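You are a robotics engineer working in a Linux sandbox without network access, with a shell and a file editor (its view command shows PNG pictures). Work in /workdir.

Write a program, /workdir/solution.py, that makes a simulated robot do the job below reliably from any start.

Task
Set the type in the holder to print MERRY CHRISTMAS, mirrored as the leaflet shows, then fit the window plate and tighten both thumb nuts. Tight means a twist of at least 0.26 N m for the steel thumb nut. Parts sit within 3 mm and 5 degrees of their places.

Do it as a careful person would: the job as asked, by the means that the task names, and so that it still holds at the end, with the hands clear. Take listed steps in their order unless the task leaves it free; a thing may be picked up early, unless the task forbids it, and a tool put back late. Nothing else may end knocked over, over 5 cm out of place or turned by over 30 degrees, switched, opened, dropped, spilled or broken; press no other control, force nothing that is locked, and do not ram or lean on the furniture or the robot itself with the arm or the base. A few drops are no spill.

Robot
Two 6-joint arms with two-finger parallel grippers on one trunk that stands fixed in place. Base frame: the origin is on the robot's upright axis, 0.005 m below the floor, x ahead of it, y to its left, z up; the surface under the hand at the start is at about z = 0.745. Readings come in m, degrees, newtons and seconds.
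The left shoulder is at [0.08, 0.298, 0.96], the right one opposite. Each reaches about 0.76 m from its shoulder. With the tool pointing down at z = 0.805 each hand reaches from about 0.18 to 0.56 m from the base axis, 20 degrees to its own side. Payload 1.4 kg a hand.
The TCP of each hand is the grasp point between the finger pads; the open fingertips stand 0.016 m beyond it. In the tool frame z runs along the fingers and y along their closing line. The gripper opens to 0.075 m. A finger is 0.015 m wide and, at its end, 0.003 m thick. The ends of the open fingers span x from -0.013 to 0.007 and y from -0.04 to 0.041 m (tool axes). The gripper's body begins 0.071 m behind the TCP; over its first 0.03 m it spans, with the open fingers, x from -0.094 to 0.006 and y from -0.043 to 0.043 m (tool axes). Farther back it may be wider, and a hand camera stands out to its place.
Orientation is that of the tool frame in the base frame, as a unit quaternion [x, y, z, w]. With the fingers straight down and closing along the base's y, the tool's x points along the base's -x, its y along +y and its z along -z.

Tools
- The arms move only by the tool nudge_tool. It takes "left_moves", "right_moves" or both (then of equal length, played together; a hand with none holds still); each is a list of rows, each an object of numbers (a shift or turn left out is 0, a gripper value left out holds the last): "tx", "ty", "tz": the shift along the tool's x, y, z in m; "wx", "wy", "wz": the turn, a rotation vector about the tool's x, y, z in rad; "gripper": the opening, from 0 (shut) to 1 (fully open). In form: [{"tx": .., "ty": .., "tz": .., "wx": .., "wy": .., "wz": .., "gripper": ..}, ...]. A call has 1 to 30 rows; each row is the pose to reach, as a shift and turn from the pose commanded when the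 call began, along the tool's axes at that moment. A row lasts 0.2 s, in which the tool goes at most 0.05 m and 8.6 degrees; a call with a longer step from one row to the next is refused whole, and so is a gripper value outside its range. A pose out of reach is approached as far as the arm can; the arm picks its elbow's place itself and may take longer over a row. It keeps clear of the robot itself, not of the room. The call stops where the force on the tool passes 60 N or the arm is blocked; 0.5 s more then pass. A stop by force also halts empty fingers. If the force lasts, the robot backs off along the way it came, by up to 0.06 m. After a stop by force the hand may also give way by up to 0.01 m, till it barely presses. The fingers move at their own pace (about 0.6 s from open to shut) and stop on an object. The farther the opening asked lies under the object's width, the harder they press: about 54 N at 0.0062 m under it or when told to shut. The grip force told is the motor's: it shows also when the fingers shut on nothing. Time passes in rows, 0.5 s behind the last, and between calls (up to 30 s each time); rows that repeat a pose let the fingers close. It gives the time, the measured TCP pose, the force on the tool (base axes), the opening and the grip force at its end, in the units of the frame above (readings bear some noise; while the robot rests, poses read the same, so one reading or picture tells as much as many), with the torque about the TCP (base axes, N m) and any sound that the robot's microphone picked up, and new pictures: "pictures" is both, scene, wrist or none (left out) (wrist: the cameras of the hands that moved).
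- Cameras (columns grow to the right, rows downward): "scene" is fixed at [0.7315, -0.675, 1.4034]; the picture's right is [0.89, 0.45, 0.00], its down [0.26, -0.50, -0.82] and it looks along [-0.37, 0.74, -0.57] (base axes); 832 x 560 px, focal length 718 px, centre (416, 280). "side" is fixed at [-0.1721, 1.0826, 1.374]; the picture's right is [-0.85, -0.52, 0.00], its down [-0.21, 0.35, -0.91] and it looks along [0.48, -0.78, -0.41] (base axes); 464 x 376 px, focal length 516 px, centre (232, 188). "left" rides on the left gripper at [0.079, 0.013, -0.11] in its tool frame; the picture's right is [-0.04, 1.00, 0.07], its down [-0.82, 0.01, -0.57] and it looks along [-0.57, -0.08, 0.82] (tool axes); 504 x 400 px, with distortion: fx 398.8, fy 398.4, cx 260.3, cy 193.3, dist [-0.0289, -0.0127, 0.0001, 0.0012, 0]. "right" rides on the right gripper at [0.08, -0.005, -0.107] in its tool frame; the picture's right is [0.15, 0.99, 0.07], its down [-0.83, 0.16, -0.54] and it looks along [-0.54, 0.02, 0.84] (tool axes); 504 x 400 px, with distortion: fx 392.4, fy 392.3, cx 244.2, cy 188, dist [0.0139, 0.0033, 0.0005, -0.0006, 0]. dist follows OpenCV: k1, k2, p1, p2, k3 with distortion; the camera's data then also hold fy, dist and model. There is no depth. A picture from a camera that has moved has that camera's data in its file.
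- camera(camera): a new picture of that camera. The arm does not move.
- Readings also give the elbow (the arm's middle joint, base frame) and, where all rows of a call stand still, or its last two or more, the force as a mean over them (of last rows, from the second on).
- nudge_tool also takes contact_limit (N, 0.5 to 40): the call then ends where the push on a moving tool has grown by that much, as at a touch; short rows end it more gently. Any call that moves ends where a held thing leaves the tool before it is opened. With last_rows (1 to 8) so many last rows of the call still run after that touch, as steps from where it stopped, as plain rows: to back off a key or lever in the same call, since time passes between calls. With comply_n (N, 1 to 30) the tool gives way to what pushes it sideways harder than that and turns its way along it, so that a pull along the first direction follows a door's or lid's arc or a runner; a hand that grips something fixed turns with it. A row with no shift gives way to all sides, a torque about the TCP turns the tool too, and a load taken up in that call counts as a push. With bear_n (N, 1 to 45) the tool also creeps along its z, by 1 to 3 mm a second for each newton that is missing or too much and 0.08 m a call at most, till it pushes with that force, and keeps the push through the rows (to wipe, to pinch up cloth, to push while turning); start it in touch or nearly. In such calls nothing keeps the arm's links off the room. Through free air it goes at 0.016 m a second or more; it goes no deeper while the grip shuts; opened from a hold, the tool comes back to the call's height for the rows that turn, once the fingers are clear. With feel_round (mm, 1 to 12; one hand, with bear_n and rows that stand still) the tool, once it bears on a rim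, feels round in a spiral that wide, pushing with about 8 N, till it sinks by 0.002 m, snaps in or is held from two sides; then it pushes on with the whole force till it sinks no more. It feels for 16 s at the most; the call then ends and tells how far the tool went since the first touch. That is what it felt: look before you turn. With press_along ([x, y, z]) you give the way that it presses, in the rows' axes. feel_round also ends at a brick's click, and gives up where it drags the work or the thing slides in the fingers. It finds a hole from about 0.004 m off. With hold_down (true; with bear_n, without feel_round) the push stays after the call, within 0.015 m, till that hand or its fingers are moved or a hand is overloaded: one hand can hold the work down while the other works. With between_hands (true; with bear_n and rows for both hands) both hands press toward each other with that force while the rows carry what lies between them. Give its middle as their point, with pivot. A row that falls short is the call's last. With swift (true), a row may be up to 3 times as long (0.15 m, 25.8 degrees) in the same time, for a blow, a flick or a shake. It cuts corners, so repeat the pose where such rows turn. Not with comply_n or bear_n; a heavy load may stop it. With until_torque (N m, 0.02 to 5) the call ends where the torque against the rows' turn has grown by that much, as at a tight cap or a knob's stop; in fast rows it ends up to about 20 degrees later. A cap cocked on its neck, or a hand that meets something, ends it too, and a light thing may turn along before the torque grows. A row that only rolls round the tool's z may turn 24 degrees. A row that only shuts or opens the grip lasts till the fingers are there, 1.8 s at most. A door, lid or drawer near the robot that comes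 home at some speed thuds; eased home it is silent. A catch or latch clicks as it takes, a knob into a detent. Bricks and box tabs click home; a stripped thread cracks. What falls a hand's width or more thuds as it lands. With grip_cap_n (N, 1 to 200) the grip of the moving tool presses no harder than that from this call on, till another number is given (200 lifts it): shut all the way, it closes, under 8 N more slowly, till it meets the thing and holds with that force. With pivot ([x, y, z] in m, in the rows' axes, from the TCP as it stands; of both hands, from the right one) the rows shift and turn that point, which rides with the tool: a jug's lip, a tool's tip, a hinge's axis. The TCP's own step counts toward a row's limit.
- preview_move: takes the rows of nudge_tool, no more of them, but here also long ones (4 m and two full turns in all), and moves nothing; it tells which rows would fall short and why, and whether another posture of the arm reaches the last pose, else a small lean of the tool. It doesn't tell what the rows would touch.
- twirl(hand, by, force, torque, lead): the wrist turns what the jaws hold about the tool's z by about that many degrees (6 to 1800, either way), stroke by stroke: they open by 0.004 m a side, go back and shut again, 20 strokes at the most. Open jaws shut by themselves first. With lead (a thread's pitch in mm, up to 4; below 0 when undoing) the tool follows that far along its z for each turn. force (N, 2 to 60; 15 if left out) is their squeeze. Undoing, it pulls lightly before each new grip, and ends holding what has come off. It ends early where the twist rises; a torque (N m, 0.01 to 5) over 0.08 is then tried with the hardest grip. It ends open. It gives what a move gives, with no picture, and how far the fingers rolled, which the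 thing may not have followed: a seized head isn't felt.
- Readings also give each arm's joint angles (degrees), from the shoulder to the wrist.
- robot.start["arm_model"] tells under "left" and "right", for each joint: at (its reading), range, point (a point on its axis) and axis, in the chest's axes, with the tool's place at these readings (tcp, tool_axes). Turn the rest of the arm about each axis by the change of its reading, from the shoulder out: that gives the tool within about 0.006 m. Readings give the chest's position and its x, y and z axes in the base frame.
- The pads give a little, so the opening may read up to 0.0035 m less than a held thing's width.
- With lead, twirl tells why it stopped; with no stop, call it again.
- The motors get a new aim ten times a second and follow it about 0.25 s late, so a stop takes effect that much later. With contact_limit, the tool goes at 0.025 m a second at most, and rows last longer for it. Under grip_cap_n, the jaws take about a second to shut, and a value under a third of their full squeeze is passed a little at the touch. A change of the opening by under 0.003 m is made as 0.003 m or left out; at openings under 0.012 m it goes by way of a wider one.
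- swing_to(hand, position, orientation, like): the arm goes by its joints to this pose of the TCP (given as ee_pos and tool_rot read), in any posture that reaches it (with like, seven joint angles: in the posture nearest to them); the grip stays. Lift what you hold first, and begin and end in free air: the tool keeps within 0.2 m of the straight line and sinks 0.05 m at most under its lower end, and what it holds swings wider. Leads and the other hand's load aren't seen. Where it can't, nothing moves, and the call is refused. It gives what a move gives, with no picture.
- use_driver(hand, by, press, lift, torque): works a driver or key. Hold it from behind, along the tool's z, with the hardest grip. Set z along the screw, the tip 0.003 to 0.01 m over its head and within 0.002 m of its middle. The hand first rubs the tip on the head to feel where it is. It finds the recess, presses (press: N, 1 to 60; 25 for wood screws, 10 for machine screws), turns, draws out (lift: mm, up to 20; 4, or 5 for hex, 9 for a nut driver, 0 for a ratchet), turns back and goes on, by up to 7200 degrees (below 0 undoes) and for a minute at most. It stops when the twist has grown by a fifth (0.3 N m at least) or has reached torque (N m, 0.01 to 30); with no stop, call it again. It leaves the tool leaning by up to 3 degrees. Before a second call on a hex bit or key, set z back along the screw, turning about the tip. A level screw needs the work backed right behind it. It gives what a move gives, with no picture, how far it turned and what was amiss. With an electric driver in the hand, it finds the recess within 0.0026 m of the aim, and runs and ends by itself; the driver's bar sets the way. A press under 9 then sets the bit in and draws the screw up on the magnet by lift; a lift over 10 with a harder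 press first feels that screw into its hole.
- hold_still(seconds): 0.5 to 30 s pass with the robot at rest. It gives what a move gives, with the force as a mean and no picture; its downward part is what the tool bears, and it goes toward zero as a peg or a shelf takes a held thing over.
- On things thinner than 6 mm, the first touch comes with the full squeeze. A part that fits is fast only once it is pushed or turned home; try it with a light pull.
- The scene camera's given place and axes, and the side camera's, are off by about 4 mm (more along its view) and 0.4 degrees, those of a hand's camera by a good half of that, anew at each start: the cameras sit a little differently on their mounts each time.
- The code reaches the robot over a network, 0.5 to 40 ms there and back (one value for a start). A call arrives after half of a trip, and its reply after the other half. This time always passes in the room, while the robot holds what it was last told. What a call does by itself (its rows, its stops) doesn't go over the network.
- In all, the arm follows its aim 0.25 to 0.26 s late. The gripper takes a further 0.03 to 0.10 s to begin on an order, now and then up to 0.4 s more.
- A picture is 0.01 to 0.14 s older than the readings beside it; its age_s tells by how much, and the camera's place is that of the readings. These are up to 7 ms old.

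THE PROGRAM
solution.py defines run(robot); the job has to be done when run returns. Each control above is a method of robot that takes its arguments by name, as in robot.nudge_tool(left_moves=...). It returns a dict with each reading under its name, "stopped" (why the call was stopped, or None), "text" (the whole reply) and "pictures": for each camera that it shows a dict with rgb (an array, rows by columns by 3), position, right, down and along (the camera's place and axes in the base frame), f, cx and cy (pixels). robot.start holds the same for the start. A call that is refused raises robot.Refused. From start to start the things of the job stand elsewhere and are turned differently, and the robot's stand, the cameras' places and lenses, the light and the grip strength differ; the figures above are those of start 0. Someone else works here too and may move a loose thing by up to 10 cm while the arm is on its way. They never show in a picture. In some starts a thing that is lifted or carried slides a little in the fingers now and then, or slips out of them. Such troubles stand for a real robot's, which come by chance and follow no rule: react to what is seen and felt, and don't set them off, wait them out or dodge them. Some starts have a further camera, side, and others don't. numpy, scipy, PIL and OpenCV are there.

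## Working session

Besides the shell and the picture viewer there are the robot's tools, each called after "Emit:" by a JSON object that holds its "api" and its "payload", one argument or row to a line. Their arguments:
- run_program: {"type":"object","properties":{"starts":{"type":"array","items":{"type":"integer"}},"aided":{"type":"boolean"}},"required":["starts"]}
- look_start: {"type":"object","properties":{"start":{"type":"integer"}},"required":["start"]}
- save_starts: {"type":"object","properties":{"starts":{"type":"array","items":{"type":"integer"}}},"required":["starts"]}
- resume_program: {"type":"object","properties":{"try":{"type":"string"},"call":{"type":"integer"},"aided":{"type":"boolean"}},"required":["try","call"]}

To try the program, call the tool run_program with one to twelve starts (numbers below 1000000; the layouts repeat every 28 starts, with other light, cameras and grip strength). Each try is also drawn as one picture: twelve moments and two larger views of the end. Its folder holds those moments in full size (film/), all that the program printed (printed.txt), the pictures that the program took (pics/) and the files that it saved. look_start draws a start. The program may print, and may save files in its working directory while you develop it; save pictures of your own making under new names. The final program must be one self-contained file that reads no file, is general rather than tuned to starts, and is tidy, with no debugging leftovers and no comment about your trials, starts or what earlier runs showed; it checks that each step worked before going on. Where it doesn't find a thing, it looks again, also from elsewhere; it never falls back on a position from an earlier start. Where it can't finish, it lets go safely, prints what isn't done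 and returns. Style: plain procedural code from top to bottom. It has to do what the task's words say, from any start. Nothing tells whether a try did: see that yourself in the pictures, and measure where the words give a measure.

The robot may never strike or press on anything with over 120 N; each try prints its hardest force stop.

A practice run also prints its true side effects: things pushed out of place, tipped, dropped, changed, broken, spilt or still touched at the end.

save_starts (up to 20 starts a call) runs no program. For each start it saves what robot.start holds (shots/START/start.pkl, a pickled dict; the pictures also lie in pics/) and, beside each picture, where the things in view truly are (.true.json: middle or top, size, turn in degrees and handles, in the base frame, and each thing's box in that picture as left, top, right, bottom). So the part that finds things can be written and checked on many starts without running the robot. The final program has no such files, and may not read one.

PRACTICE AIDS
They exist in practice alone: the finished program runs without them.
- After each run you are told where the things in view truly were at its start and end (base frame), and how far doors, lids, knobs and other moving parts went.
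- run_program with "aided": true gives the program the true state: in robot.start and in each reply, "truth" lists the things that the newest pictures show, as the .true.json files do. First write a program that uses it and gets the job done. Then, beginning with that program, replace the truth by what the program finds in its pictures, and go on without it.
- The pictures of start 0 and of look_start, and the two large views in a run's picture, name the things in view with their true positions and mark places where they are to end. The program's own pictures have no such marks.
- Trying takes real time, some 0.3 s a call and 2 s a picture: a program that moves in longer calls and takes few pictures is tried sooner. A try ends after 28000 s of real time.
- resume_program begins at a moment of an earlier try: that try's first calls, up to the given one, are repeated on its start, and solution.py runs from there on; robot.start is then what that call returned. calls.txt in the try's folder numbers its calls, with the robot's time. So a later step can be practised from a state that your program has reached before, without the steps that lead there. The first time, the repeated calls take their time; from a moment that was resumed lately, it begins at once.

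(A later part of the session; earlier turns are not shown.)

```bash
cd /workdir && cat src/a_head.py src/b_geometry.py src/c_motion.py
```

```text
"""Set the type MERRY CHRISTMAS in its holder, fit the window plate and tighten both thumb nuts."""
import contextlib
import functools
import itertools

import cv2
import numpy as np
from numpy.lib.stride_tricks import sliding_window_view
from numpy.linalg import inv, norm
from scipy.optimize import least_squares
from scipy.spatial.transform import Rotation

MM, DEG = 0.001, np.pi / 180

# The far and the near row, each from the robot's right to its left, as the leaflet shows them. * is a snowflake.
ROWS = ("*MERRY*", "CHRISTMAS")
# The twist of a tight nut, the most that the wrist's friction adds to its reading, and the reading to aim for, in N m.
TIGHT, ROLL_FRICTION, FIRM = 0.26, 0.2, 0.58

# The robot. Both arms are reckoned with the same joint signs, from an upright upper arm and a level forearm.
HANDS = ("left", "right")
OTHER = {"left": "right", "right": "left"}
SIDE = {"left": 1, "right": -1}
SHOULDER = {hand: np.array([0.06, 0.3 * SIDE[hand], 0.96]) for hand in HANDS}
JOINT_AXES = (2, 1, 1, 1, 0, 2)
LINKS = np.array([[0.02, 0, 0], [0, 0, 0.264], [0.245, 0, 0.06], [0, 0, -0.074], [0, 0, 0], [-0.044, 0, -0.1663]])
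JOINT_RANGE = np.array([[-140, -86, -71, -176, -86, -116], [140, 116, 83, -4, 86, 116]]) * DEG
JOINT_ZEROS = np.array([0, 0, 90, 90, 90, 0])
JOINT_SIGNS = {hand: np.array([-side, 1, 1, 1, side, side]) for hand, side in SIDE.items()}
STRAIGHT_ELBOW = -76.2 * DEG
LINK_MASS = (0, 1.3, 1.0, 0.45, 0.4, 0.6)
LINK_CENTRE = np.array([[0, 0, 0], [0, 0, 0.13], [0.12, 0, 0.03], [0.04, 0, -0.074], [0, 0, -0.035], [0, 0, -0.076]])
SAG = np.array([0, 0.06, -0.03, 0.55, 0.75, 0]) * DEG
PLAY = np.array([0.14, 0.04, 0.02, 0.02, 0.04, 0.06]) * DEG
LAG = np.array([0.1, 0.1, 0.07, 0.26, 0.27, 0.26])
FRICTION = np.array([0.6, 0.55, 0.55, 0.87, 0.93, 0.9]) * DEG
LOAD_FRICTION = np.array([0, 0.12, 0.1, 0, 0, 0]) * DEG
DROOP = np.array([0, -0.029, -0.025, 0, 0, 0]) * DEG
STIFFNESS = np.array([70, 60, 70, 5, 5, 5])
ERROR_SPREAD = np.r_[0.003, 0.003, 0.012, np.array([0.2, 0.3, 0.6, 0.3, 0.4, 0.6, 4, 3, 4]) * DEG, [0.25] * 6]
MOUNT_SPREAD = np.repeat((0.002, 0.25 * DEG), 3)
FULL_OPENING, GAPE = 0.075, 0.014
TIP, PADS = np.array([0, 0, 0.016]), np.array([-0.002, 0, 0.016])
WEIGHTS = {"block": 0.06, "nut": 0.4, "plate": 1.3}

# The work is reckoned in a frame in which the mat's top has this height; each arm is calibrated to that frame.
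MAT_TOP = 0.748
TABLE_TOP = MAT_TOP - 0.008
TRAVEL_HEIGHT = MAT_TOP + 0.09

arms = {}
world = {}


class Unfinished(Exception):
    """A step of the job could not be done."""


# ---------------------------------------------------------------- geometry

def turn(vector):
    """Rotation matrices of rotation vectors."""
    vector = np.asarray(vector, float)
    return Rotation.from_rotvec(vector.reshape(-1, 3)).as_matrix().reshape(vector.shape[:-1] + (3, 3))


def turn_vector(matrix):
    return Rotation.from_matrix(matrix).as_rotvec()


def shift(x=0.0, y=0.0, z=0.0):
    """Poses (4 x 4) of plain shifts."""
    xyz = np.stack(np.broadcast_arrays(x, y, z), -1)
    pose = np.zeros(xyz.shape[:-1] + (4, 4)) + np.eye(4)
    pose[..., :3, 3] = xyz
    return pose


def spin(axis, angle):
    """Poses (4 x 4) of plain turns about axis 0, 1 or 2."""
    a, b = (axis + 1) % 3, (axis + 2) % 3
    pose = np.zeros(np.shape(angle) + (4, 4)) + np.eye(4)
    pose[..., a, a] = pose[..., b, b] = np.cos(angle)
    pose[..., b, a] = np.sin(angle)
    pose[..., a, b] = -np.sin(angle)
    return pose


def pose_of(position, axes):
    pose = np.eye(4)
    pose[:3, :3], pose[:3, 3] = axes, position
    return pose


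def displaced(pose, step):
    """The pose shifted by step[:3] and turned about its own origin by step[3:]."""
    return pose_of(pose[:3, 3] + step[:3], turn(step[3:]) @ pose[:3, :3])


def offset(pose, start):
    """The step that displaces start to pose."""
    return np.r_[pose[:3, 3] - start[:3, 3], turn_vector(pose[:3, :3] @ start[:3, :3].T)]


def apply(pose, points):
    return np.asarray(points) @ pose[:3, :3].T + pose[:3, 3]


def heading(pose):
    return np.arctan2(pose[..., 1, 0], pose[..., 0, 0])


def wrap(angle, period=2 * np.pi):
    return (angle + period / 2) % period - period / 2


def tool_pose(position, yaw, pitch):
    """Fingers down, closing across the direction yaw and leaning along it by pitch."""
    return shift(*position) @ spin(2, yaw) @ spin(1, np.pi - pitch)


# ---------------------------------------------------------------- the arms' kinematics

def joint_frames(hand, q):
    """The frame of each of the six joints, and last that of the tool."""
    frames, pose = [], shift(*SHOULDER[hand])
    for j in range(6):
        pose = pose @ spin(JOINT_AXES[j], q[..., j])
        frames.append(pose)
        pose = pose @ shift(*LINKS[j])
    return frames + [pose @ spin(1, np.pi)]


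def forward(hand, q):
    return joint_frames(hand, q)[-1]


def jacobian(hand, q, point=(0, 0, 0)):
    """Shift and turn of a point of the tool for each joint's turn."""
    frames = joint_frames(hand, q)
    axes = np.stack([frame[..., :3, axis] for frame, axis in zip(frames, JOINT_AXES)], -1)
    levers = (frames[-1] @ np.r_[point, 1])[..., :3, None] - np.stack([frame[..., :3, 3] for frame in frames[:6]], -1)
    return np.concatenate([np.cross(axes, levers, axis=-2), axes], -2)


def inverse(hand, pose):
    """Joint angles of tool poses; for one that is too far the arm is all but straight."""
    axes = pose[..., :3, :3] * [-1, 1, -1]
    wrist = pose[..., :3, 3] - axes @ LINKS[5] - SHOULDER[hand]
    azimuth = np.arctan2(wrist[..., 1], wrist[..., 0])
    local = spin(2, -azimuth)[..., :3, :3] @ axes
    pitch = np.arctan2(local[..., 0, 2], local[..., 2, 2])
    side = -np.arcsin(np.clip(local[..., 1, 2], -1, 1))
    roll = np.arctan2(local[..., 1, 0], local[..., 1, 1])
    out = np.hypot(wrist[..., 0], wrist[..., 1]) - LINKS[0, 0] - LINKS[3, 2] * np.sin(pitch)
    up = wrist[..., 2] - LINKS[3, 2] * np.cos(pitch)
    upper, fore = LINKS[1, 2], norm(LINKS[2])
    cosine = (out ** 2 + up ** 2 - upper ** 2 - fore ** 2) / (2 * upper * fore)
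    bend = np.arccos(np.clip(cosine, -1, np.cos(2 * DEG)))
    lift = np.arctan2(out, up) - np.arctan2(fore * np.sin(bend), upper + fore * np.cos(bend))
    elbow = bend - np.arctan2(LINKS[2, 0], LINKS[2, 2])
    return np.stack([azimuth, lift, elbow, pitch - lift - elbow, side, roll], -1)


def weight_torque(hand, q):
    """Roughly what the arm's own weight asks of each joint."""
    frames = joint_frames(hand, q)
    torque, mass, moment = np.zeros(np.shape(q)), 0.0, 0.0
    for j in range(5, 0, -1):
        mass += LINK_MASS[j]
        moment = moment + LINK_MASS[j] * (frames[j] @ np.r_[LINK_CENTRE[j], 1])[..., :2]
        lever, axis = moment - mass * frames[j][..., :2, 3], frames[j][..., :2, JOINT_AXES[j]]
        torque[..., j] = 9.81 * (lever[..., 0] * axis[..., 1] - lever[..., 1] * axis[..., 0])
    return torque


def joint_errors(hand, q, errors):
    """What the joints are off by besides their fixed offsets: their sag, and a correction in the readings that
    makes up for the wrist's offsets at the tool and fades as the elbow straightens."""
    correction = np.array([0.227 * errors[9], -0.19 * errors[10], 0.0035 - 0.035 * errors[9], 0, -0.6 * DEG, 0])
    step = correction + np.zeros(np.shape(q))
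    step[..., :3] += np.cross(correction[3:], forward(hand, q)[..., :3, 3] - [0.5, 0, MAT_TOP])
    change = np.linalg.solve(jacobian(hand, q), step[..., None])[..., 0]
    change *= 8 * DEG / np.maximum(np.abs(change).max(-1, keepdims=True), 8 * DEG)
    return change + SAG * (1 + errors[12:18]) * weight_torque(hand, q)


def true_pose(hand, q, errors):
    """Where the tool truly is at the readings q. errors: of the arm's base (6), joints (6) and sag (6)."""
    q = q + errors[6:12]
    return base_error(errors) @ forward(hand, q + joint_errors(hand, q, errors))


def base_error(errors):
    return displaced(shift(0.5, 0, MAT_TOP), errors[:6]) @ shift(-0.5, 0, -MAT_TOP)


def readings_for(hand, pose, rounds=4):
    """The joint readings at which the tool truly has these poses, and their room to the limits."""
    errors = arms[hand]["errors"]
    true = q = inverse(hand, inv(base_error(errors)) @ pose)
    for _ in range(rounds):
        q = true - joint_errors(hand, np.clip(q, *JOINT_RANGE), errors)
    q = q - errors[6:12]
    room = np.minimum(q - JOINT_RANGE[0], JOINT_RANGE[1] - q).min(-1)
    return q, np.minimum(room, true[..., 2] - JOINT_RANGE[0, 2])


# ---------------------------------------------------------------- the hands' shape

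def finger_points():
    """Points all over one finger, from its inner face at y = 0."""
    points = []
    for depth in np.r_[0:32:4, 34:91:8] * MM:
        flare = np.interp(depth, (0, 0.03, 0.05, 0.06, 0.066), (0.0055, 0.033, 0.054, 0.072, 0.094))
        thickness = np.interp(depth, (0, 0.028, 0.07), (0.002, 0.007, 0.022))
        points += [(x, y, TIP[2] - depth) for x in np.linspace(-flare, 0.006, 4 + int(flare / 0.011))
                   for y in (0, thickness)]
    return np.array(points)


FINGER = finger_points()
CORNERS = np.array(list(itertools.product((-1, 1), repeat=3)))
CAMERA_BODY = np.vstack([CORNERS * 0.577, np.eye(3), -np.eye(3)]) * [0.014, 0.02, 0.014] + [0.008, 0, -0.02]
GRIPPER_BODY = CORNERS * [0.05, 0.043, 0.015] - [0.044, 0, 0.086]


def fingers(width):
    return [(FINGER + [0, width / 2, 0]) * [1, side, 1] for side in (1, -1)]


def hand_points(hand, width):
    return np.vstack(fingers(width) + [arms[hand]["camera"][:3, 3] + CAMERA_BODY, GRIPPER_BODY])


def hand_places(hand, poses, width):
    return hand_points(hand, width) @ np.swapaxes(poses[..., :3, :3], -1, -2) + poses[..., None, :3, 3]


def body_room(hand, q):
    """How far the hand, taken as three balls, is from the robot's pedestal and from its shoulder."""
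    x, y, z, _ = np.moveaxis(forward(hand, q) @ [[-0.014, 0.088, -0.042], [0] * 3, [-0.02, -0.125, -0.077], [1] * 3], -2, 0)
    pedestal = norm(np.maximum([x - 0.158, np.abs(y) - 0.43, z - 0.853], 0), axis=0)
    shoulder = norm([x - SHOULDER[hand][0], y - SHOULDER[hand][1], np.maximum(z - 0.967, 0)], axis=0) - 0.065
    return (np.minimum(pedestal, shoulder) - [0.052, 0.021, 0.076]).min(-1)


def lowest(hand, poses, width=FULL_OPENING):
    return (poses[..., 2, :3] @ hand_points(hand, width).T).min(-1) + poses[..., 2, 3]


# ---------------------------------------------------------------- moving

def take_readings(reply):
    for hand in HANDS:
        arm = arms[hand]
        q = (np.delete(reply[hand + "_joint angles"], 2) - JOINT_ZEROS) * DEG * JOINT_SIGNS[hand]
        slope = jacobian(hand, q)[:3]
        miss = reply[hand + "_ee_pos"] - forward(hand, q)[:3, 3]
        arm["q"] = q = q + slope.T @ np.linalg.solve(slope @ slope.T + 0.01 * np.eye(3), miss)
        arm["links"] = np.clip(arm.get("links", q), q - PLAY, q + PLAY)
        arm["width"] = reply[hand + "_gripper_width"]
        arm["held"] = arm.get("held") if arm["width"] > 0.002 else None
    return reply


def tool(hand):
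    return true_pose(hand, arms[hand]["links"], arms[hand]["errors"])


def swing(hand, pose):
    """Go to a pose as the motors read it, with the elbow up; this also makes the commanded pose known."""
    aim = inverse(hand, pose)
    take_readings(world["robot"].swing_to(hand=hand, position=pose[:3, 3].tolist(),
                                          orientation=Rotation.from_matrix(pose[:3, :3]).as_quat().tolist(),
                                          like=np.insert(aim / DEG * JOINT_SIGNS[hand] + JOINT_ZEROS, 2, 0).tolist()))
    arms[hand].update(command=pose, aim=aim, unsure=False)


def eased(rows):
    """The aims after the first, with more between them where the elbow is nearly straight and would jump."""
    for last, row in zip(rows, rows[1:]):
        bend = max(min(last[2], row[2]) - STRAIGHT_ELBOW, 3 * DEG)
        parts = 1 + int(np.abs(row - last).max() / (0.12 * bend)) * (bend < 14 * DEG)
        yield from np.linspace(last, row, parts + 1)[1:]


def command(hand, joint_rows, width=None, **options):
    """Give the motors a list of aims, one for each row."""
    arm, poses = arms[hand], []
    if arm["unsure"]:
        with contextlib.suppress(world["robot"].Refused):
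            swing(hand, arm["command"])
    for pose in forward(hand, np.array(list(eased([arm["aim"], *joint_rows])))):
        last = poses[-1] if poses else arm["command"]
        step = offset(pose, last)
        parts = 1 + int(max(norm(step[:3]) / 0.049, norm(step[3:]) / (8.4 * DEG)))
        poses += [displaced(last, step * (k + 1) / parts) for k in range(parts)]
    while poses:
        back, rows = inv(arm["command"]), []
        while poses and len(rows) < 30:
            step = offset(back @ poses[0], np.eye(4))
            if norm(step[3:]) > 3.05:
                break
            rows.append(dict(zip(("tx", "ty", "tz", "wx", "wy", "wz"), step.round(7).tolist())))
            arm["command"] = poses.pop(0)
        if width is not None:
            rows[0]["gripper"] = float(np.clip(width / FULL_OPENING, 0, 1))
        reply = take_readings(world["robot"].nudge_tool(**{hand + "_moves": rows}, **options))
        if reply["stopped"] or "out of reach" in reply["text"] or arm["q"][2] < STRAIGHT_ELBOW:
            arm["held"] = None if "left the tool" in str(reply["stopped"]) else arm["held"]
            for one in HANDS if reply["stopped"] else [hand]:
                q = arms[one]["q"] + max(-68 * DEG - arms[one]["q"][2], 0) * np.array([0, -0.55, 1, -0.45, 0, 0])
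                arms[one].update(command=forward(one, q), aim=q, unsure=True)
            return reply
    arm["aim"] = np.array(joint_rows[-1])
    return reply


def dead_band(hand, q):
    """The middle and the half width of the band of aims in which friction keeps each joint still."""
    arm, load = arms[hand], weight_torque(hand, q)
    back, forth = arm["drag"]
    middle = DROOP * load + (back + forth) / 2
    if arm["held"]:
        middle += WEIGHTS[arm["held"]["kind"]] * jacobian(hand, q, arm["hold"][:3, 3])[..., 2, :] / STIFFNESS
    return middle, FRICTION + LOAD_FRICTION * np.abs(load) + (forth - back) / 2


def follow(hand, path, width=None):
    """Lead the joints along a path, one point a row, aiming ahead by their friction and lag."""
    path = np.vstack([arms[hand]["q"], path])
    speed = np.gradient(np.vstack([path[0], path, path[-1]]), axis=0)[1:-1] / 0.2
    middle, friction = dead_band(hand, path)
    rows = path + middle + friction * np.tanh(speed / (0.1 * DEG)) + LAG * speed
    return command(hand, np.clip(np.vstack([rows, path[-1] + middle[-1]]), *JOINT_RANGE), width)


def grip(hand, width, force=200):
    """Open or shut the fingers while the arm stays as it is."""
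    command(hand, [arms[hand]["aim"]] * 3, width, grip_cap_n=force)
    return arms[hand]["width"]


def press(hand, force, twist=0.0):
    """Have the motors press the fingers' ends down and twist them clockwise. Gives the twist that is then read."""
    arm = arms[hand]
    torque = jacobian(hand, arm["q"], PADS).T @ (0, 0, -force, 0, 0, -twist)
    middle, friction = dead_band(hand, arm["q"])
    aim = arm["q"] + middle + torque / STIFFNESS + friction * np.tanh(torque / 0.2)
    return command(hand, [*np.linspace(arm["aim"], aim, 4)[1:], aim])[hand + "_ft_torque"][2]


def miss_of(hand, links, goal, point):
    there = shift(*point)
    return offset(goal @ there, true_pose(hand, links, arms[hand]["errors"]) @ there)


def step_to(hand, goal, slack, point=TIP, pace=0.006, width=None):
    """One short move. The big joints stick and slip, so it uses as few of them as the slack allows.

    slack: how far the point may end off sideways and in height, and the tool in tilt and in yaw."""
    arm, allowed = arms[hand], np.repeat(slack, (2, 1, 2, 1))
    for big in ((), (1,), (0,), (0, 1), (1, 2), (0, 1, 2)):
        joints, links = list(big) + [3, 4, 5], arm["links"].copy()
        for _ in range(3):
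            slope = jacobian(hand, links + arm["errors"][6:12], point)[:, joints] / allowed[:, None]
            pull = slope.T @ (miss_of(hand, links, goal, point) / allowed)
            links[joints] += np.linalg.solve(slope.T @ slope + 100 * np.eye(len(joints)), pull)
        if np.abs(miss_of(hand, links, goal, point) / allowed).max() < 0.8:
            break
    change = links - arm["links"]
    start, moving = arm["q"], np.abs(change) > 0.03 * DEG
    target = np.clip(np.where(moving, links + PLAY * np.sign(change), start), *JOINT_RANGE)
    rows = 1 + int(max(norm(miss_of(hand, arm["links"], goal, point)[:3]), 0.1 * np.abs(change).max()) / pace)
    follow(hand, np.linspace(start, target, rows + 1)[1:], width)
    return target - start, arm["q"] - start


def steer(hand, goal, slack, point=TIP, tries=6, touching=False):
    """Bring the tool to a pose close by. What it learns of the joints' friction is kept unless it touches something."""
    arm, drag = arms[hand], arms[hand]["drag"]
    for count in range(tries + 1):
        there = np.all(np.abs(miss_of(hand, arm["links"], goal, point)) < np.repeat(slack, (2, 1, 2, 1)))
        dbg("   steer", miss_of(hand, arm["links"], goal, point) / np.repeat((MM, DEG), 3))
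        if there or count == tries:
            arm["drag"] = drag if touching else arm["drag"]
            return there
        wanted, got = step_to(hand, goal, slack, point)
        short = np.clip(wanted - got, -0.4 * DEG, 0.4 * DEG) * [wanted < -0.05 * DEG, wanted > 0.05 * DEG]
        arm["drag"] = np.clip(arm["drag"] + 0.3 * short, -0.6 * DEG, 0.6 * DEG)


def ramp(count):
    """How much of a move is done after each row, for one that takes so many rows at full speed."""
    rows = np.arange(int(count) + 3)
    progress = np.cumsum(np.minimum(np.minimum(rows + 1, rows[::-1] + 0.4), 3))
    return progress / progress[-1]


def raised(hand, pose):
    """The pose lifted clear of everything on the table; far out, it also comes a little nearer."""
    lift = max(TRAVEL_HEIGHT - lowest(hand, pose), 0)
    inward = (SHOULDER[hand] - pose[:3, 3]) * [1, 1, 0]
    poses = shift(*(np.linspace(0, lift, 6)[:, None] * inward / norm(inward) + [0, 0, lift]).T) @ pose
    return poses[np.minimum(readings_for(hand, poses)[1], 10 * DEG).argmax()]


def travel(hand, goal, width=None):
    """Up, across above the things, and down to the goal."""
    arm, start = arms[hand], tool(hand)
    up = readings_for(hand, np.linspace(start, raised(hand, start), 4))[0]
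    down = readings_for(hand, np.linspace(raised(hand, goal), goal, 4))[0]
    across = np.linspace(up[-1], down[0], 12)[1:-1]
    poses = true_pose(hand, across, arm["errors"])
    points = hand_places(hand, poses, FULL_OPENING)
    if arm["held"]:
        points = np.hstack([points, [apply(pose @ arm["hold"], arm["held"]["shape"]["corners"]) for pose in poses]])
    lift = np.maximum(TRAVEL_HEIGHT - points[..., 2], 1.3 * (0.015 - leaflet_room(points)) if "leaflet" in world else 0)
    across[:, 1] -= np.maximum(lift / np.maximum(norm((points - SHOULDER[hand])[..., :2], axis=2), 0.2), 0).max(1)
    path = np.clip(np.vstack([arm["q"], up[1:], across, down]), *JOINT_RANGE)
    poses = forward(hand, path)
    steps = np.array([offset(b, a) for a, b in zip(poses, poses[1:])])
    effort = np.max([norm(steps[:, :3] / [0.04, 0.04, 0.02], axis=1), norm(steps[:, 3:], axis=1) / (6.5 * DEG),
                     np.abs(np.diff(path, axis=0)).max(1) / (8 * DEG)], axis=0)
    effort = np.r_[0, np.cumsum(effort + 1e-6)]
    progress = effort[-1] * ramp(effort[-1])
    follow(hand, np.array([np.interp(progress, effort, joint) for joint in path.T]).T, width)
    arm.update(links=arm["q"], drag=0.6 * arm["drag"])


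def rest_pose(hand):
    return tool_pose((0.24, 0.53 * SIDE[hand], 0.92), 40 * DEG * SIDE[hand], 10 * DEG)


def work_with(hand):
    """Get the other hand out of the way."""
    other = OTHER[hand]
    if norm(offset(rest_pose(other), tool(other))[:3]) > 0.05:
        travel(other, rest_pose(other))


def wake(robot):
    world.clear()
    world.update(robot=robot, unit=1.03 * MM, things=[], reserved=[], failed=[], searches=0)
    for hand in HANDS:
        picture = robot.start["pictures"][hand]
        axes = Rotation.from_matrix(np.c_[picture["right"], picture["down"], picture["along"]]).as_matrix()
        read = pose_of(robot.start[hand + "_ee_pos"], Rotation.from_quat(robot.start[hand + "_tool_rot"]).as_matrix())
        mount = inv(read) @ pose_of(picture["position"], axes)
        arms[hand] = {"mount": mount, "camera": mount, "errors": np.zeros(18), "drag": np.zeros((2, 6)),
                      "optics": optics_of(picture)}
    for hand in HANDS:
        swing(hand, rest_pose(hand))
    take_readings(robot.hold_still(seconds=0.5))
```

```bash
cd /workdir && cat src/h_survey.py src/i_plan.py
```

```text
# ---------------------------------------------------------------- surveying the table

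def covering_poses(targets, distance, times):
    """Tool poses of each hand from which every target point is seen so many times."""
    options = []
    for hand in HANDS:
        arm = arms[hand]
        free = cv2.erode(past_fingers(hand, FULL_OPENING), np.ones((33, 33)))
        own = targets[targets[:, 1] * SIDE[hand] > -0.05]
        for aim in own[::1 + len(own) // 60]:
            for pose in viewpoints(hand, aim, [distance], np.arange(0, 31, 10) * DEG, np.arange(-90, 91, 45) * DEG)[0]:
                camera = pose @ arm["camera"]
                lines = camera[:3, 3] - targets
                shown = (sample(free, project(dict(arm["optics"], pose=camera), targets)) > 0.99) \
                    & (norm(lines, axis=1) < np.minimum(1.3 * distance, 1.6 * lines[:, 2]))
                if pose[0, 3] < world["back"] - 0.13:
                    options.append((hand, pose, camera[:3, 3], shown))
    chosen, need = {hand: [] for hand in HANDS}, np.full(len(targets), times)
    while options:
        hand, pose, eye, shown = max(options, key=lambda option: (need[option[3]] ** 2).sum())
        if (need[shown] ** 2).sum() < 1 + len(targets) / 100:
            break
        chosen[hand].append(pose)
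        need = np.maximum(need - shown, 0)
        options = [option for option in options if norm(option[2] - eye) > 0.05]
    return chosen


def tour(hand, poses):
    """Take a picture from each of the poses, the nearest first."""
    poses = list(poses)
    while poses:
        work_with(hand)
        poses.sort(key=lambda pose: -norm(offset(pose, tool(hand)) * np.repeat((3, 1), 3)))
        travel(hand, poses.pop(), FULL_OPENING)
        yield look(hand)


def close_views(points, count, hand=None):
    """Pictures of a place, or of several points, from near by: the first from above, the others from other sides."""
    points = np.atleast_2d(points)
    place = points.mean(0)
    hand = hand or ("left" if place[1] > 0 else "right")
    poses, _ = viewpoints(hand, place, (0.2, 0.24, 0.28), np.arange(-10, 41, 10) * DEG, np.arange(-150, 151, 15) * DEG)
    poses = poses[leaflet_room(hand_places(hand, poses, FULL_OPENING)).min(1) > 0.02]
    if not len(poses):
        return []
    cameras, free = poses @ arms[hand]["camera"], cv2.erode(past_fingers(hand, FULL_OPENING), np.ones((21, 21)))
    shown = np.array([sample(free, project(dict(arms[hand]["optics"], pose=camera), points)).mean() for camera in cameras])
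    lines = cameras[:, :3, 3] - place
    distance = norm(lines, axis=1)
    lines /= distance[:, None]
    quality = lines[:, 2] - 2 * distance + 2 * shown
    chosen = [quality.argmax()]
    while len(chosen) < count:
        apart = norm(lines[:, None] - lines[chosen], axis=2).min(1)
        chosen.append((quality + apart.clip(0, 0.6) + 3 * apart.clip(0, 0.2)).argmax())
    return list(tour(hand, poses[chosen]))


def things_of(kind):
    return [thing for thing in world["things"] if thing["kind"] == kind]


def seated_things():
    return [thing for thing in world["things"] if "seat" in thing]


def loose_things(kinds=("block", "nut")):
    return [thing for thing in world["things"] if thing["kind"] in kinds and "seat" not in thing]


def likeliest(kind):
    return sorted(loose_things([kind]), key=lambda thing: -thing["merit"])


def forget(thing):
    world["things"] = [other for other in world["things"] if other is not thing]


def all_found(least=0.52):
    sure = [thing["kind"] for thing in world["things"] if "seat" in thing or thing.get("merit", 0) > least]
    return sure.count("block") >= len("".join(ROWS)) and sure.count("nut") >= 2


def look_closely(place):
    """Add the unknown block or nut at a place to the known things. Tells whether there is one."""
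    views = close_views(place + CORNERS * 0.016, 3)
    thing = views and identify(views, place, 0.028)
    dbg("  inspected", place / MM, thing and (thing["kind"], thing["sign"], thing["merit"], middle_of(thing) / MM, np.arccos(thing["pose"][2, 2].clip(-1, 1)) / DEG))
    world["things"] += [thing] if thing else []
    return bool(thing)


def search(views, low, high):
    """Add the things between two corners to the known ones, looking closer where the views leave doubt."""
    for _ in range(2 if open_slots() else 0):
        for place in unexplained_places(views, low, high):
            block, sure = standing_block(best_views(views, place, 3), place, 0.016)
            world["things"] += [block] if sure else []
    places, tried = unexplained_places(views, low, high), []
    while len(tried) < 14 and not all_found():
        places = [place for place in places if all(norm(place - other) > 0.016 for other in tried)]
        if not places:
            break
        tried.append(places[0])
        if look_closely(places[0]):
            places = unexplained_places(views, low, high)


def views_of_area(low, high):
    targets = level_grid(low, high, MAT_TOP + 0.01, 0.04).reshape(-1, 3)
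    poses = covering_poses(targets, 0.31, 2)
    return [view for hand in HANDS[::-1] for view in tour(hand, poses[hand])]


def find_again(thing):
    """Look for a block, a nut or the plate that is not as expected: first where it should be, then round about."""
    place = middle_of(thing) * [1, 1, 0] + [0, 0, MAT_TOP + 0.012]
    reach = 0.12 + thing["shape"]["radius"]
    low, high = np.maximum(place[:2] - reach, (0.18, -0.6)), np.minimum(place[:2] + reach, (0.85, 0.6))
    if thing["kind"] == "plate":
        thing.update(find_plate(views_of_area(low, high)))
        return
    forget(thing)
    dbg("  again")
    if not look_closely(place):
        search(views_of_area(low, high), low, high)


def find_all_again():
    """Forget where the loose blocks and nuts are, and look over the whole table for them."""
    dbg("FIND ALL AGAIN")
    world["searches"] += 1
    if world["searches"] > 4:
        raise Unfinished("not every part could be found and reached")
    for thing in loose_things():
        forget(thing)
    search(views_of_area((0.18, -0.56), (world["back"] + 0.03, 0.561)), (0.16, -0.6), (0.85, 0.6))


def survey():
    """Look over the whole table and note where everything lies."""
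    world["back"] = world["holder"]["pose"][0, 3] + 0.19
    world["holder"] = thing_of("holder", world["holder"]["pose"])
    views = views_of_area((0.18, -0.52), (world["back"] + 0.03, 0.521))
    find_mat(views)
    world["plate"] = find_plate(views)
    world["things"] = [world["holder"], world["plate"], thing_of("battens", world["plate"]["pose"])]
    search(views, (0.16, -0.56), (0.85, 0.56))
    if not all_found(0):
        find_all_again()


# ---------------------------------------------------------------- choosing grips and places

def leaflet_room(points):
    """How far points are from the leaflet, which leans away behind the mat."""
    along, across, up = np.moveaxis(apply(inv(world["mat"]), points), -1, 0)
    left, right, foot = world["leaflet"]
    before = (foot - across) * np.sin(68 * DEG) + (up + MAT_TOP - TABLE_TOP) * np.cos(68 * DEG)
    return np.max([before, left - along, along - right], axis=0)


def clearance(points, ignored=()):
    """How near (up to 0.02 m) the points come to the leaflet or to a thing that is not ignored."""
    room, points = min(leaflet_room(points).min(), 0.02), points[points[:, 2] < MAT_TOP + 0.07]
    for thing in world["things"]:
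        near = points[norm(points - middle_of(thing), axis=1) < thing["shape"]["radius"] + 0.02]
        if len(near) and not any(thing is other for other in ignored):
            room = min(room, box_distances(near, thing).min())
    return room


def hand_room(hand, pose, width, ignored=()):
    """The hand's clearance at a pose. The fingers' ends may come down to the floor, the rest of it nearly."""
    points = hand_places(hand, pose, width)
    upper = points[norm(points - apply(pose, TIP), axis=1) > 0.06]
    height = (upper[:, 2] - floor_at(upper)).min()
    return min(clearance(points, ignored), height + 0.006) if height > -0.002 else -1


def strain(hand, poses):
    """How awkward tool poses are for the arm: 0 when easy, infinite when out of reach or too near the robot."""
    q, room = readings_for(hand, poses, 1)
    cost = np.maximum(1 - room / (15 * DEG), 0) + np.maximum(-q[..., 2] - 40 * DEG, 0) + (q[..., 5] / (150 * DEG)) ** 2
    body = body_room(hand, q)
    free = (room > 1.5 * DEG) & (body > 0.008) & (poses[..., 1, 3] * SIDE[hand] > -0.2)
    return np.where(free, cost + np.maximum(1 - body / 0.04, 0), np.inf)


def grip_pose(point, closing, pitch, twist=0.0):
    """The tool pose that closes along a direction with the fingers' ends 4 mm beyond a point."""
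    ahead = np.cross(closing, UP)
    ahead = ahead / norm(ahead)
    return pose_of(point, np.c_[ahead, closing, np.cross(ahead, closing)]) @ tool_pose((0, 0, 0), twist, pitch) \
        @ shift(0, 0, 0.004 - TIP[2])


def is_lying(block):
    return block["pose"][2, 2] < 0.7


def distance_out(thing):
    """How far a thing is from the upright through the nearer shoulder."""
    return min(norm((middle_of(thing) - SHOULDER[hand])[:2]) for hand in HANDS)


def carrying_grips(thing):
    """Ways to take a block or nut: tool pose, the thing's width between the pads, and a cost.

    At the very end of the reach the fingers lean as far as the camera lets them, stop short, or close on a slant."""
    pose, unit, grips = thing["pose"], world["unit"], []
    leans = [(pitch * DEG, 0, 0) for pitch in range(-50, 51, 5)]
    if distance_out(thing) > 0.65:
        shorts, slants = ((0, 0.003, 0.006), (0, -16 * DEG, 16 * DEG)) if thing["kind"] == "block" else ([0], [0])
        leans += itertools.product(np.array([52, 54, 56, 57]) * DEG, shorts, slants)
    if thing["kind"] == "nut":
        ways = [(spin(2, yaw * DEG)[:3, 1], 0, 2 * NUT_RADIUS) for yaw in range(0, 360, 6)]
    else:
        ways = [(side * pose[:3, axis], twist * DEG, width + 13 * abs(np.sin(twist * DEG)))
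                for axis, width in ((0, 17), (1, 24 if is_lying(thing) else 18.8)) if abs(pose[2, axis]) < 0.6
                for side in (1, -1) for twist in range(-48, 49, 12)]
        ways += [(side * pose[:3, 2], twist * DEG, 33) for side in (1, -1) for twist in range(-42, 43, 12) if is_lying(thing)]
    for pitch, short, slant in leans:
        if thing["kind"] == "nut":
            point, back = apply(pose, (0, 0, 0.0055 + 0.004 * abs(np.sin(pitch)))), -0.003 * np.sin(pitch)
        else:
            up, back = (0, 1.6 * short) if is_lying(thing) else (short, short)
            point = apply(pose, (0, 0, 16 * unit)) + [0, 0, 0.002 + up]
        for closing, twist, width in ways:
            ahead = np.cross(closing, UP)
            grips.append((shift(*-back * ahead) @ grip_pose(point, turn(ahead * slant) @ closing, pitch, twist),
                          (width + 5 * abs(slant)) * unit,
                          0.7 * abs(pitch) + 6 * abs(twist) + 3 * abs(closing[2]) + 500 * short + 9 * abs(slant)))
    return grips


def setting_grips(block):
    """Grips on the upper part of a block's front and back; the fingers lean so that they flare alike to both sides."""
    pose, unit = block["pose"], world["unit"]
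    return [(pose @ grip_pose((-side * 0.0013, 0, 24.5 * unit), (0, side, 0), pitch * DEG), 18.8 * unit, abs(pitch - 20) / 8)
            for side in (1, -1) for pitch in (20, 15, 25)]


def squared(hold):
    """How a block sits in the hand once the pads have centred it and turned it parallel to themselves."""
    axis = np.abs(hold[1, :3]).argmax()
    normal = hold[:3, axis] * np.sign(hold[1, axis])
    hinge = np.cross(normal, (0, 1, 0))
    axes = turn(hinge * np.arccos(min(normal[1], 1)) / (norm(hinge) + 1e-9)) @ hold[:3, :3]
    middle = np.array([0, 0, 14 * world["unit"]])
    return pose_of(apply(hold, middle) * [1, 0, 1] - axes @ middle, axes)


def failures_at(pose):
    """How often a grip like this one has failed."""
    return sum(norm((failed - pose)[:3, 3]) < 0.02 and norm((failed - pose)[:3, :3]) < 0.3 for failed in world["failed"])


def reachable_grips(grips, hands):
    """Those of the grips that a hand can get to, the best first: cost, hand, tool pose and width."""
    options = []
    for hand in hands if grips else ():
        for (pose, width, cost), awkward in zip(grips, strain(hand, np.array([one[0] for one in grips]))):
            if np.isfinite(awkward):
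                options.append((cost + awkward + 2 * failures_at(pose), hand, pose, width))
    return sorted(options, key=lambda option: option[0])


def plan_move(thing, grips, goals, costs=0.0, hands=HANDS, ignored=()):
    """The best of the grips with which a hand can bring the thing to one of the goal poses, or None."""
    best, ignored, effort = {"cost": np.inf}, [thing, *ignored], 0
    for cost, hand, pose, width in reachable_grips(grips, hands) if len(goals) else ():
        if cost >= best["cost"] or effort > 40:
            break
        room = hand_room(hand, pose, width + GAPE, ignored)
        cost += max(0.008 - room, 0) * 500
        if room < -0.002 or cost >= best["cost"]:
            continue
        hold = inv(pose) @ thing["pose"]
        tools = goals @ inv(squared(hold) if thing["kind"] == "block" else hold)
        total, effort = cost + costs + strain(hand, tools) + 4 * np.maximum(tools[:, 2, 2] + 0.72, 0), effort + 1
        total[lowest(hand, tools, width + GAPE) < floor_at(goals[:, :3, 3]) - 0.003] = np.inf
        for k in np.argsort(total)[:60]:
            if total[k] < best["cost"] and hand_room(hand, tools[k], width + GAPE, ignored + seated_things()) > 0.004:
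                best = {"hand": hand, "grip": inv(hold), "width": width, "cost": total[k], "goal": goals[k]}
    return best if "goal" in best else None


def free_spots(thing, count=10):
    """Level places with room around them, in easy reach of a hand, and a cost for each."""
    grid = level_grid((0.26, -0.5), (0.52, 0.501), 0, 0.02).reshape(-1, 3)
    grid[:, 2] = floor_at(grid)
    across = apply(inv(world["mat"]), grid)[:, 1]
    grid = grid[(np.abs(off_mat(grid)) > 0.026) & (across > -world["mat size"][1] - 0.17) & in_work_area(grid)]
    others = [other for other in world["things"] + world["reserved"] if other is not thing]
    room = np.min([box_distances(grid + [0, 0, 0.008], other) for other in others], axis=0)
    spots, costs = [], []
    for hand in HANDS:
        radius = norm((grid - SHOULDER[hand])[:, :2], axis=1)
        cost = np.maximum(0.07 - room, 0) * 60 + np.maximum(np.abs(radius - 0.33) - 0.07, 0) * 8 + 100 * (room < 0.035)
        for _ in range(count):
            spots.append(grid[cost.argmin()])
            costs.append(cost.min())
            cost[norm(grid - spots[-1], axis=1) < 0.05] = np.inf
    return np.array(spots), np.array(costs)


def spot_poses(thing, attitude):
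    """Poses of a thing on the free spots, in an attitude that is turned any way about the upright; and their costs."""
    spots, costs = free_spots(thing)
    turned = [resting(thing["shape"], spin(2, yaw * DEG) @ attitude, np.zeros(3), 0) for yaw in range(0, 360, 20)]
    return (shift(*spots.T)[:, None] @ np.array(turned)).reshape(-1, 4, 4), np.repeat(costs, len(turned))


def handy_poses(thing, attitude, grips):
    """Those poses on free spots at which a hand can use its one of the grips; and their costs."""
    poses, costs = spot_poses(thing, attitude)
    ease = np.full(len(poses), np.inf)
    for hand, (pose, width, _) in grips:
        tools = poses @ inv(thing["pose"]) @ pose
        for k, cost in enumerate(strain(hand, tools)):
            if cost < ease[k] and hand_room(hand, tools[k], width + GAPE, [thing]) > 0.006:
                ease[k] = cost
    costs = costs + 2 * ease
    return poses[costs < 50], costs[costs < 50]
```

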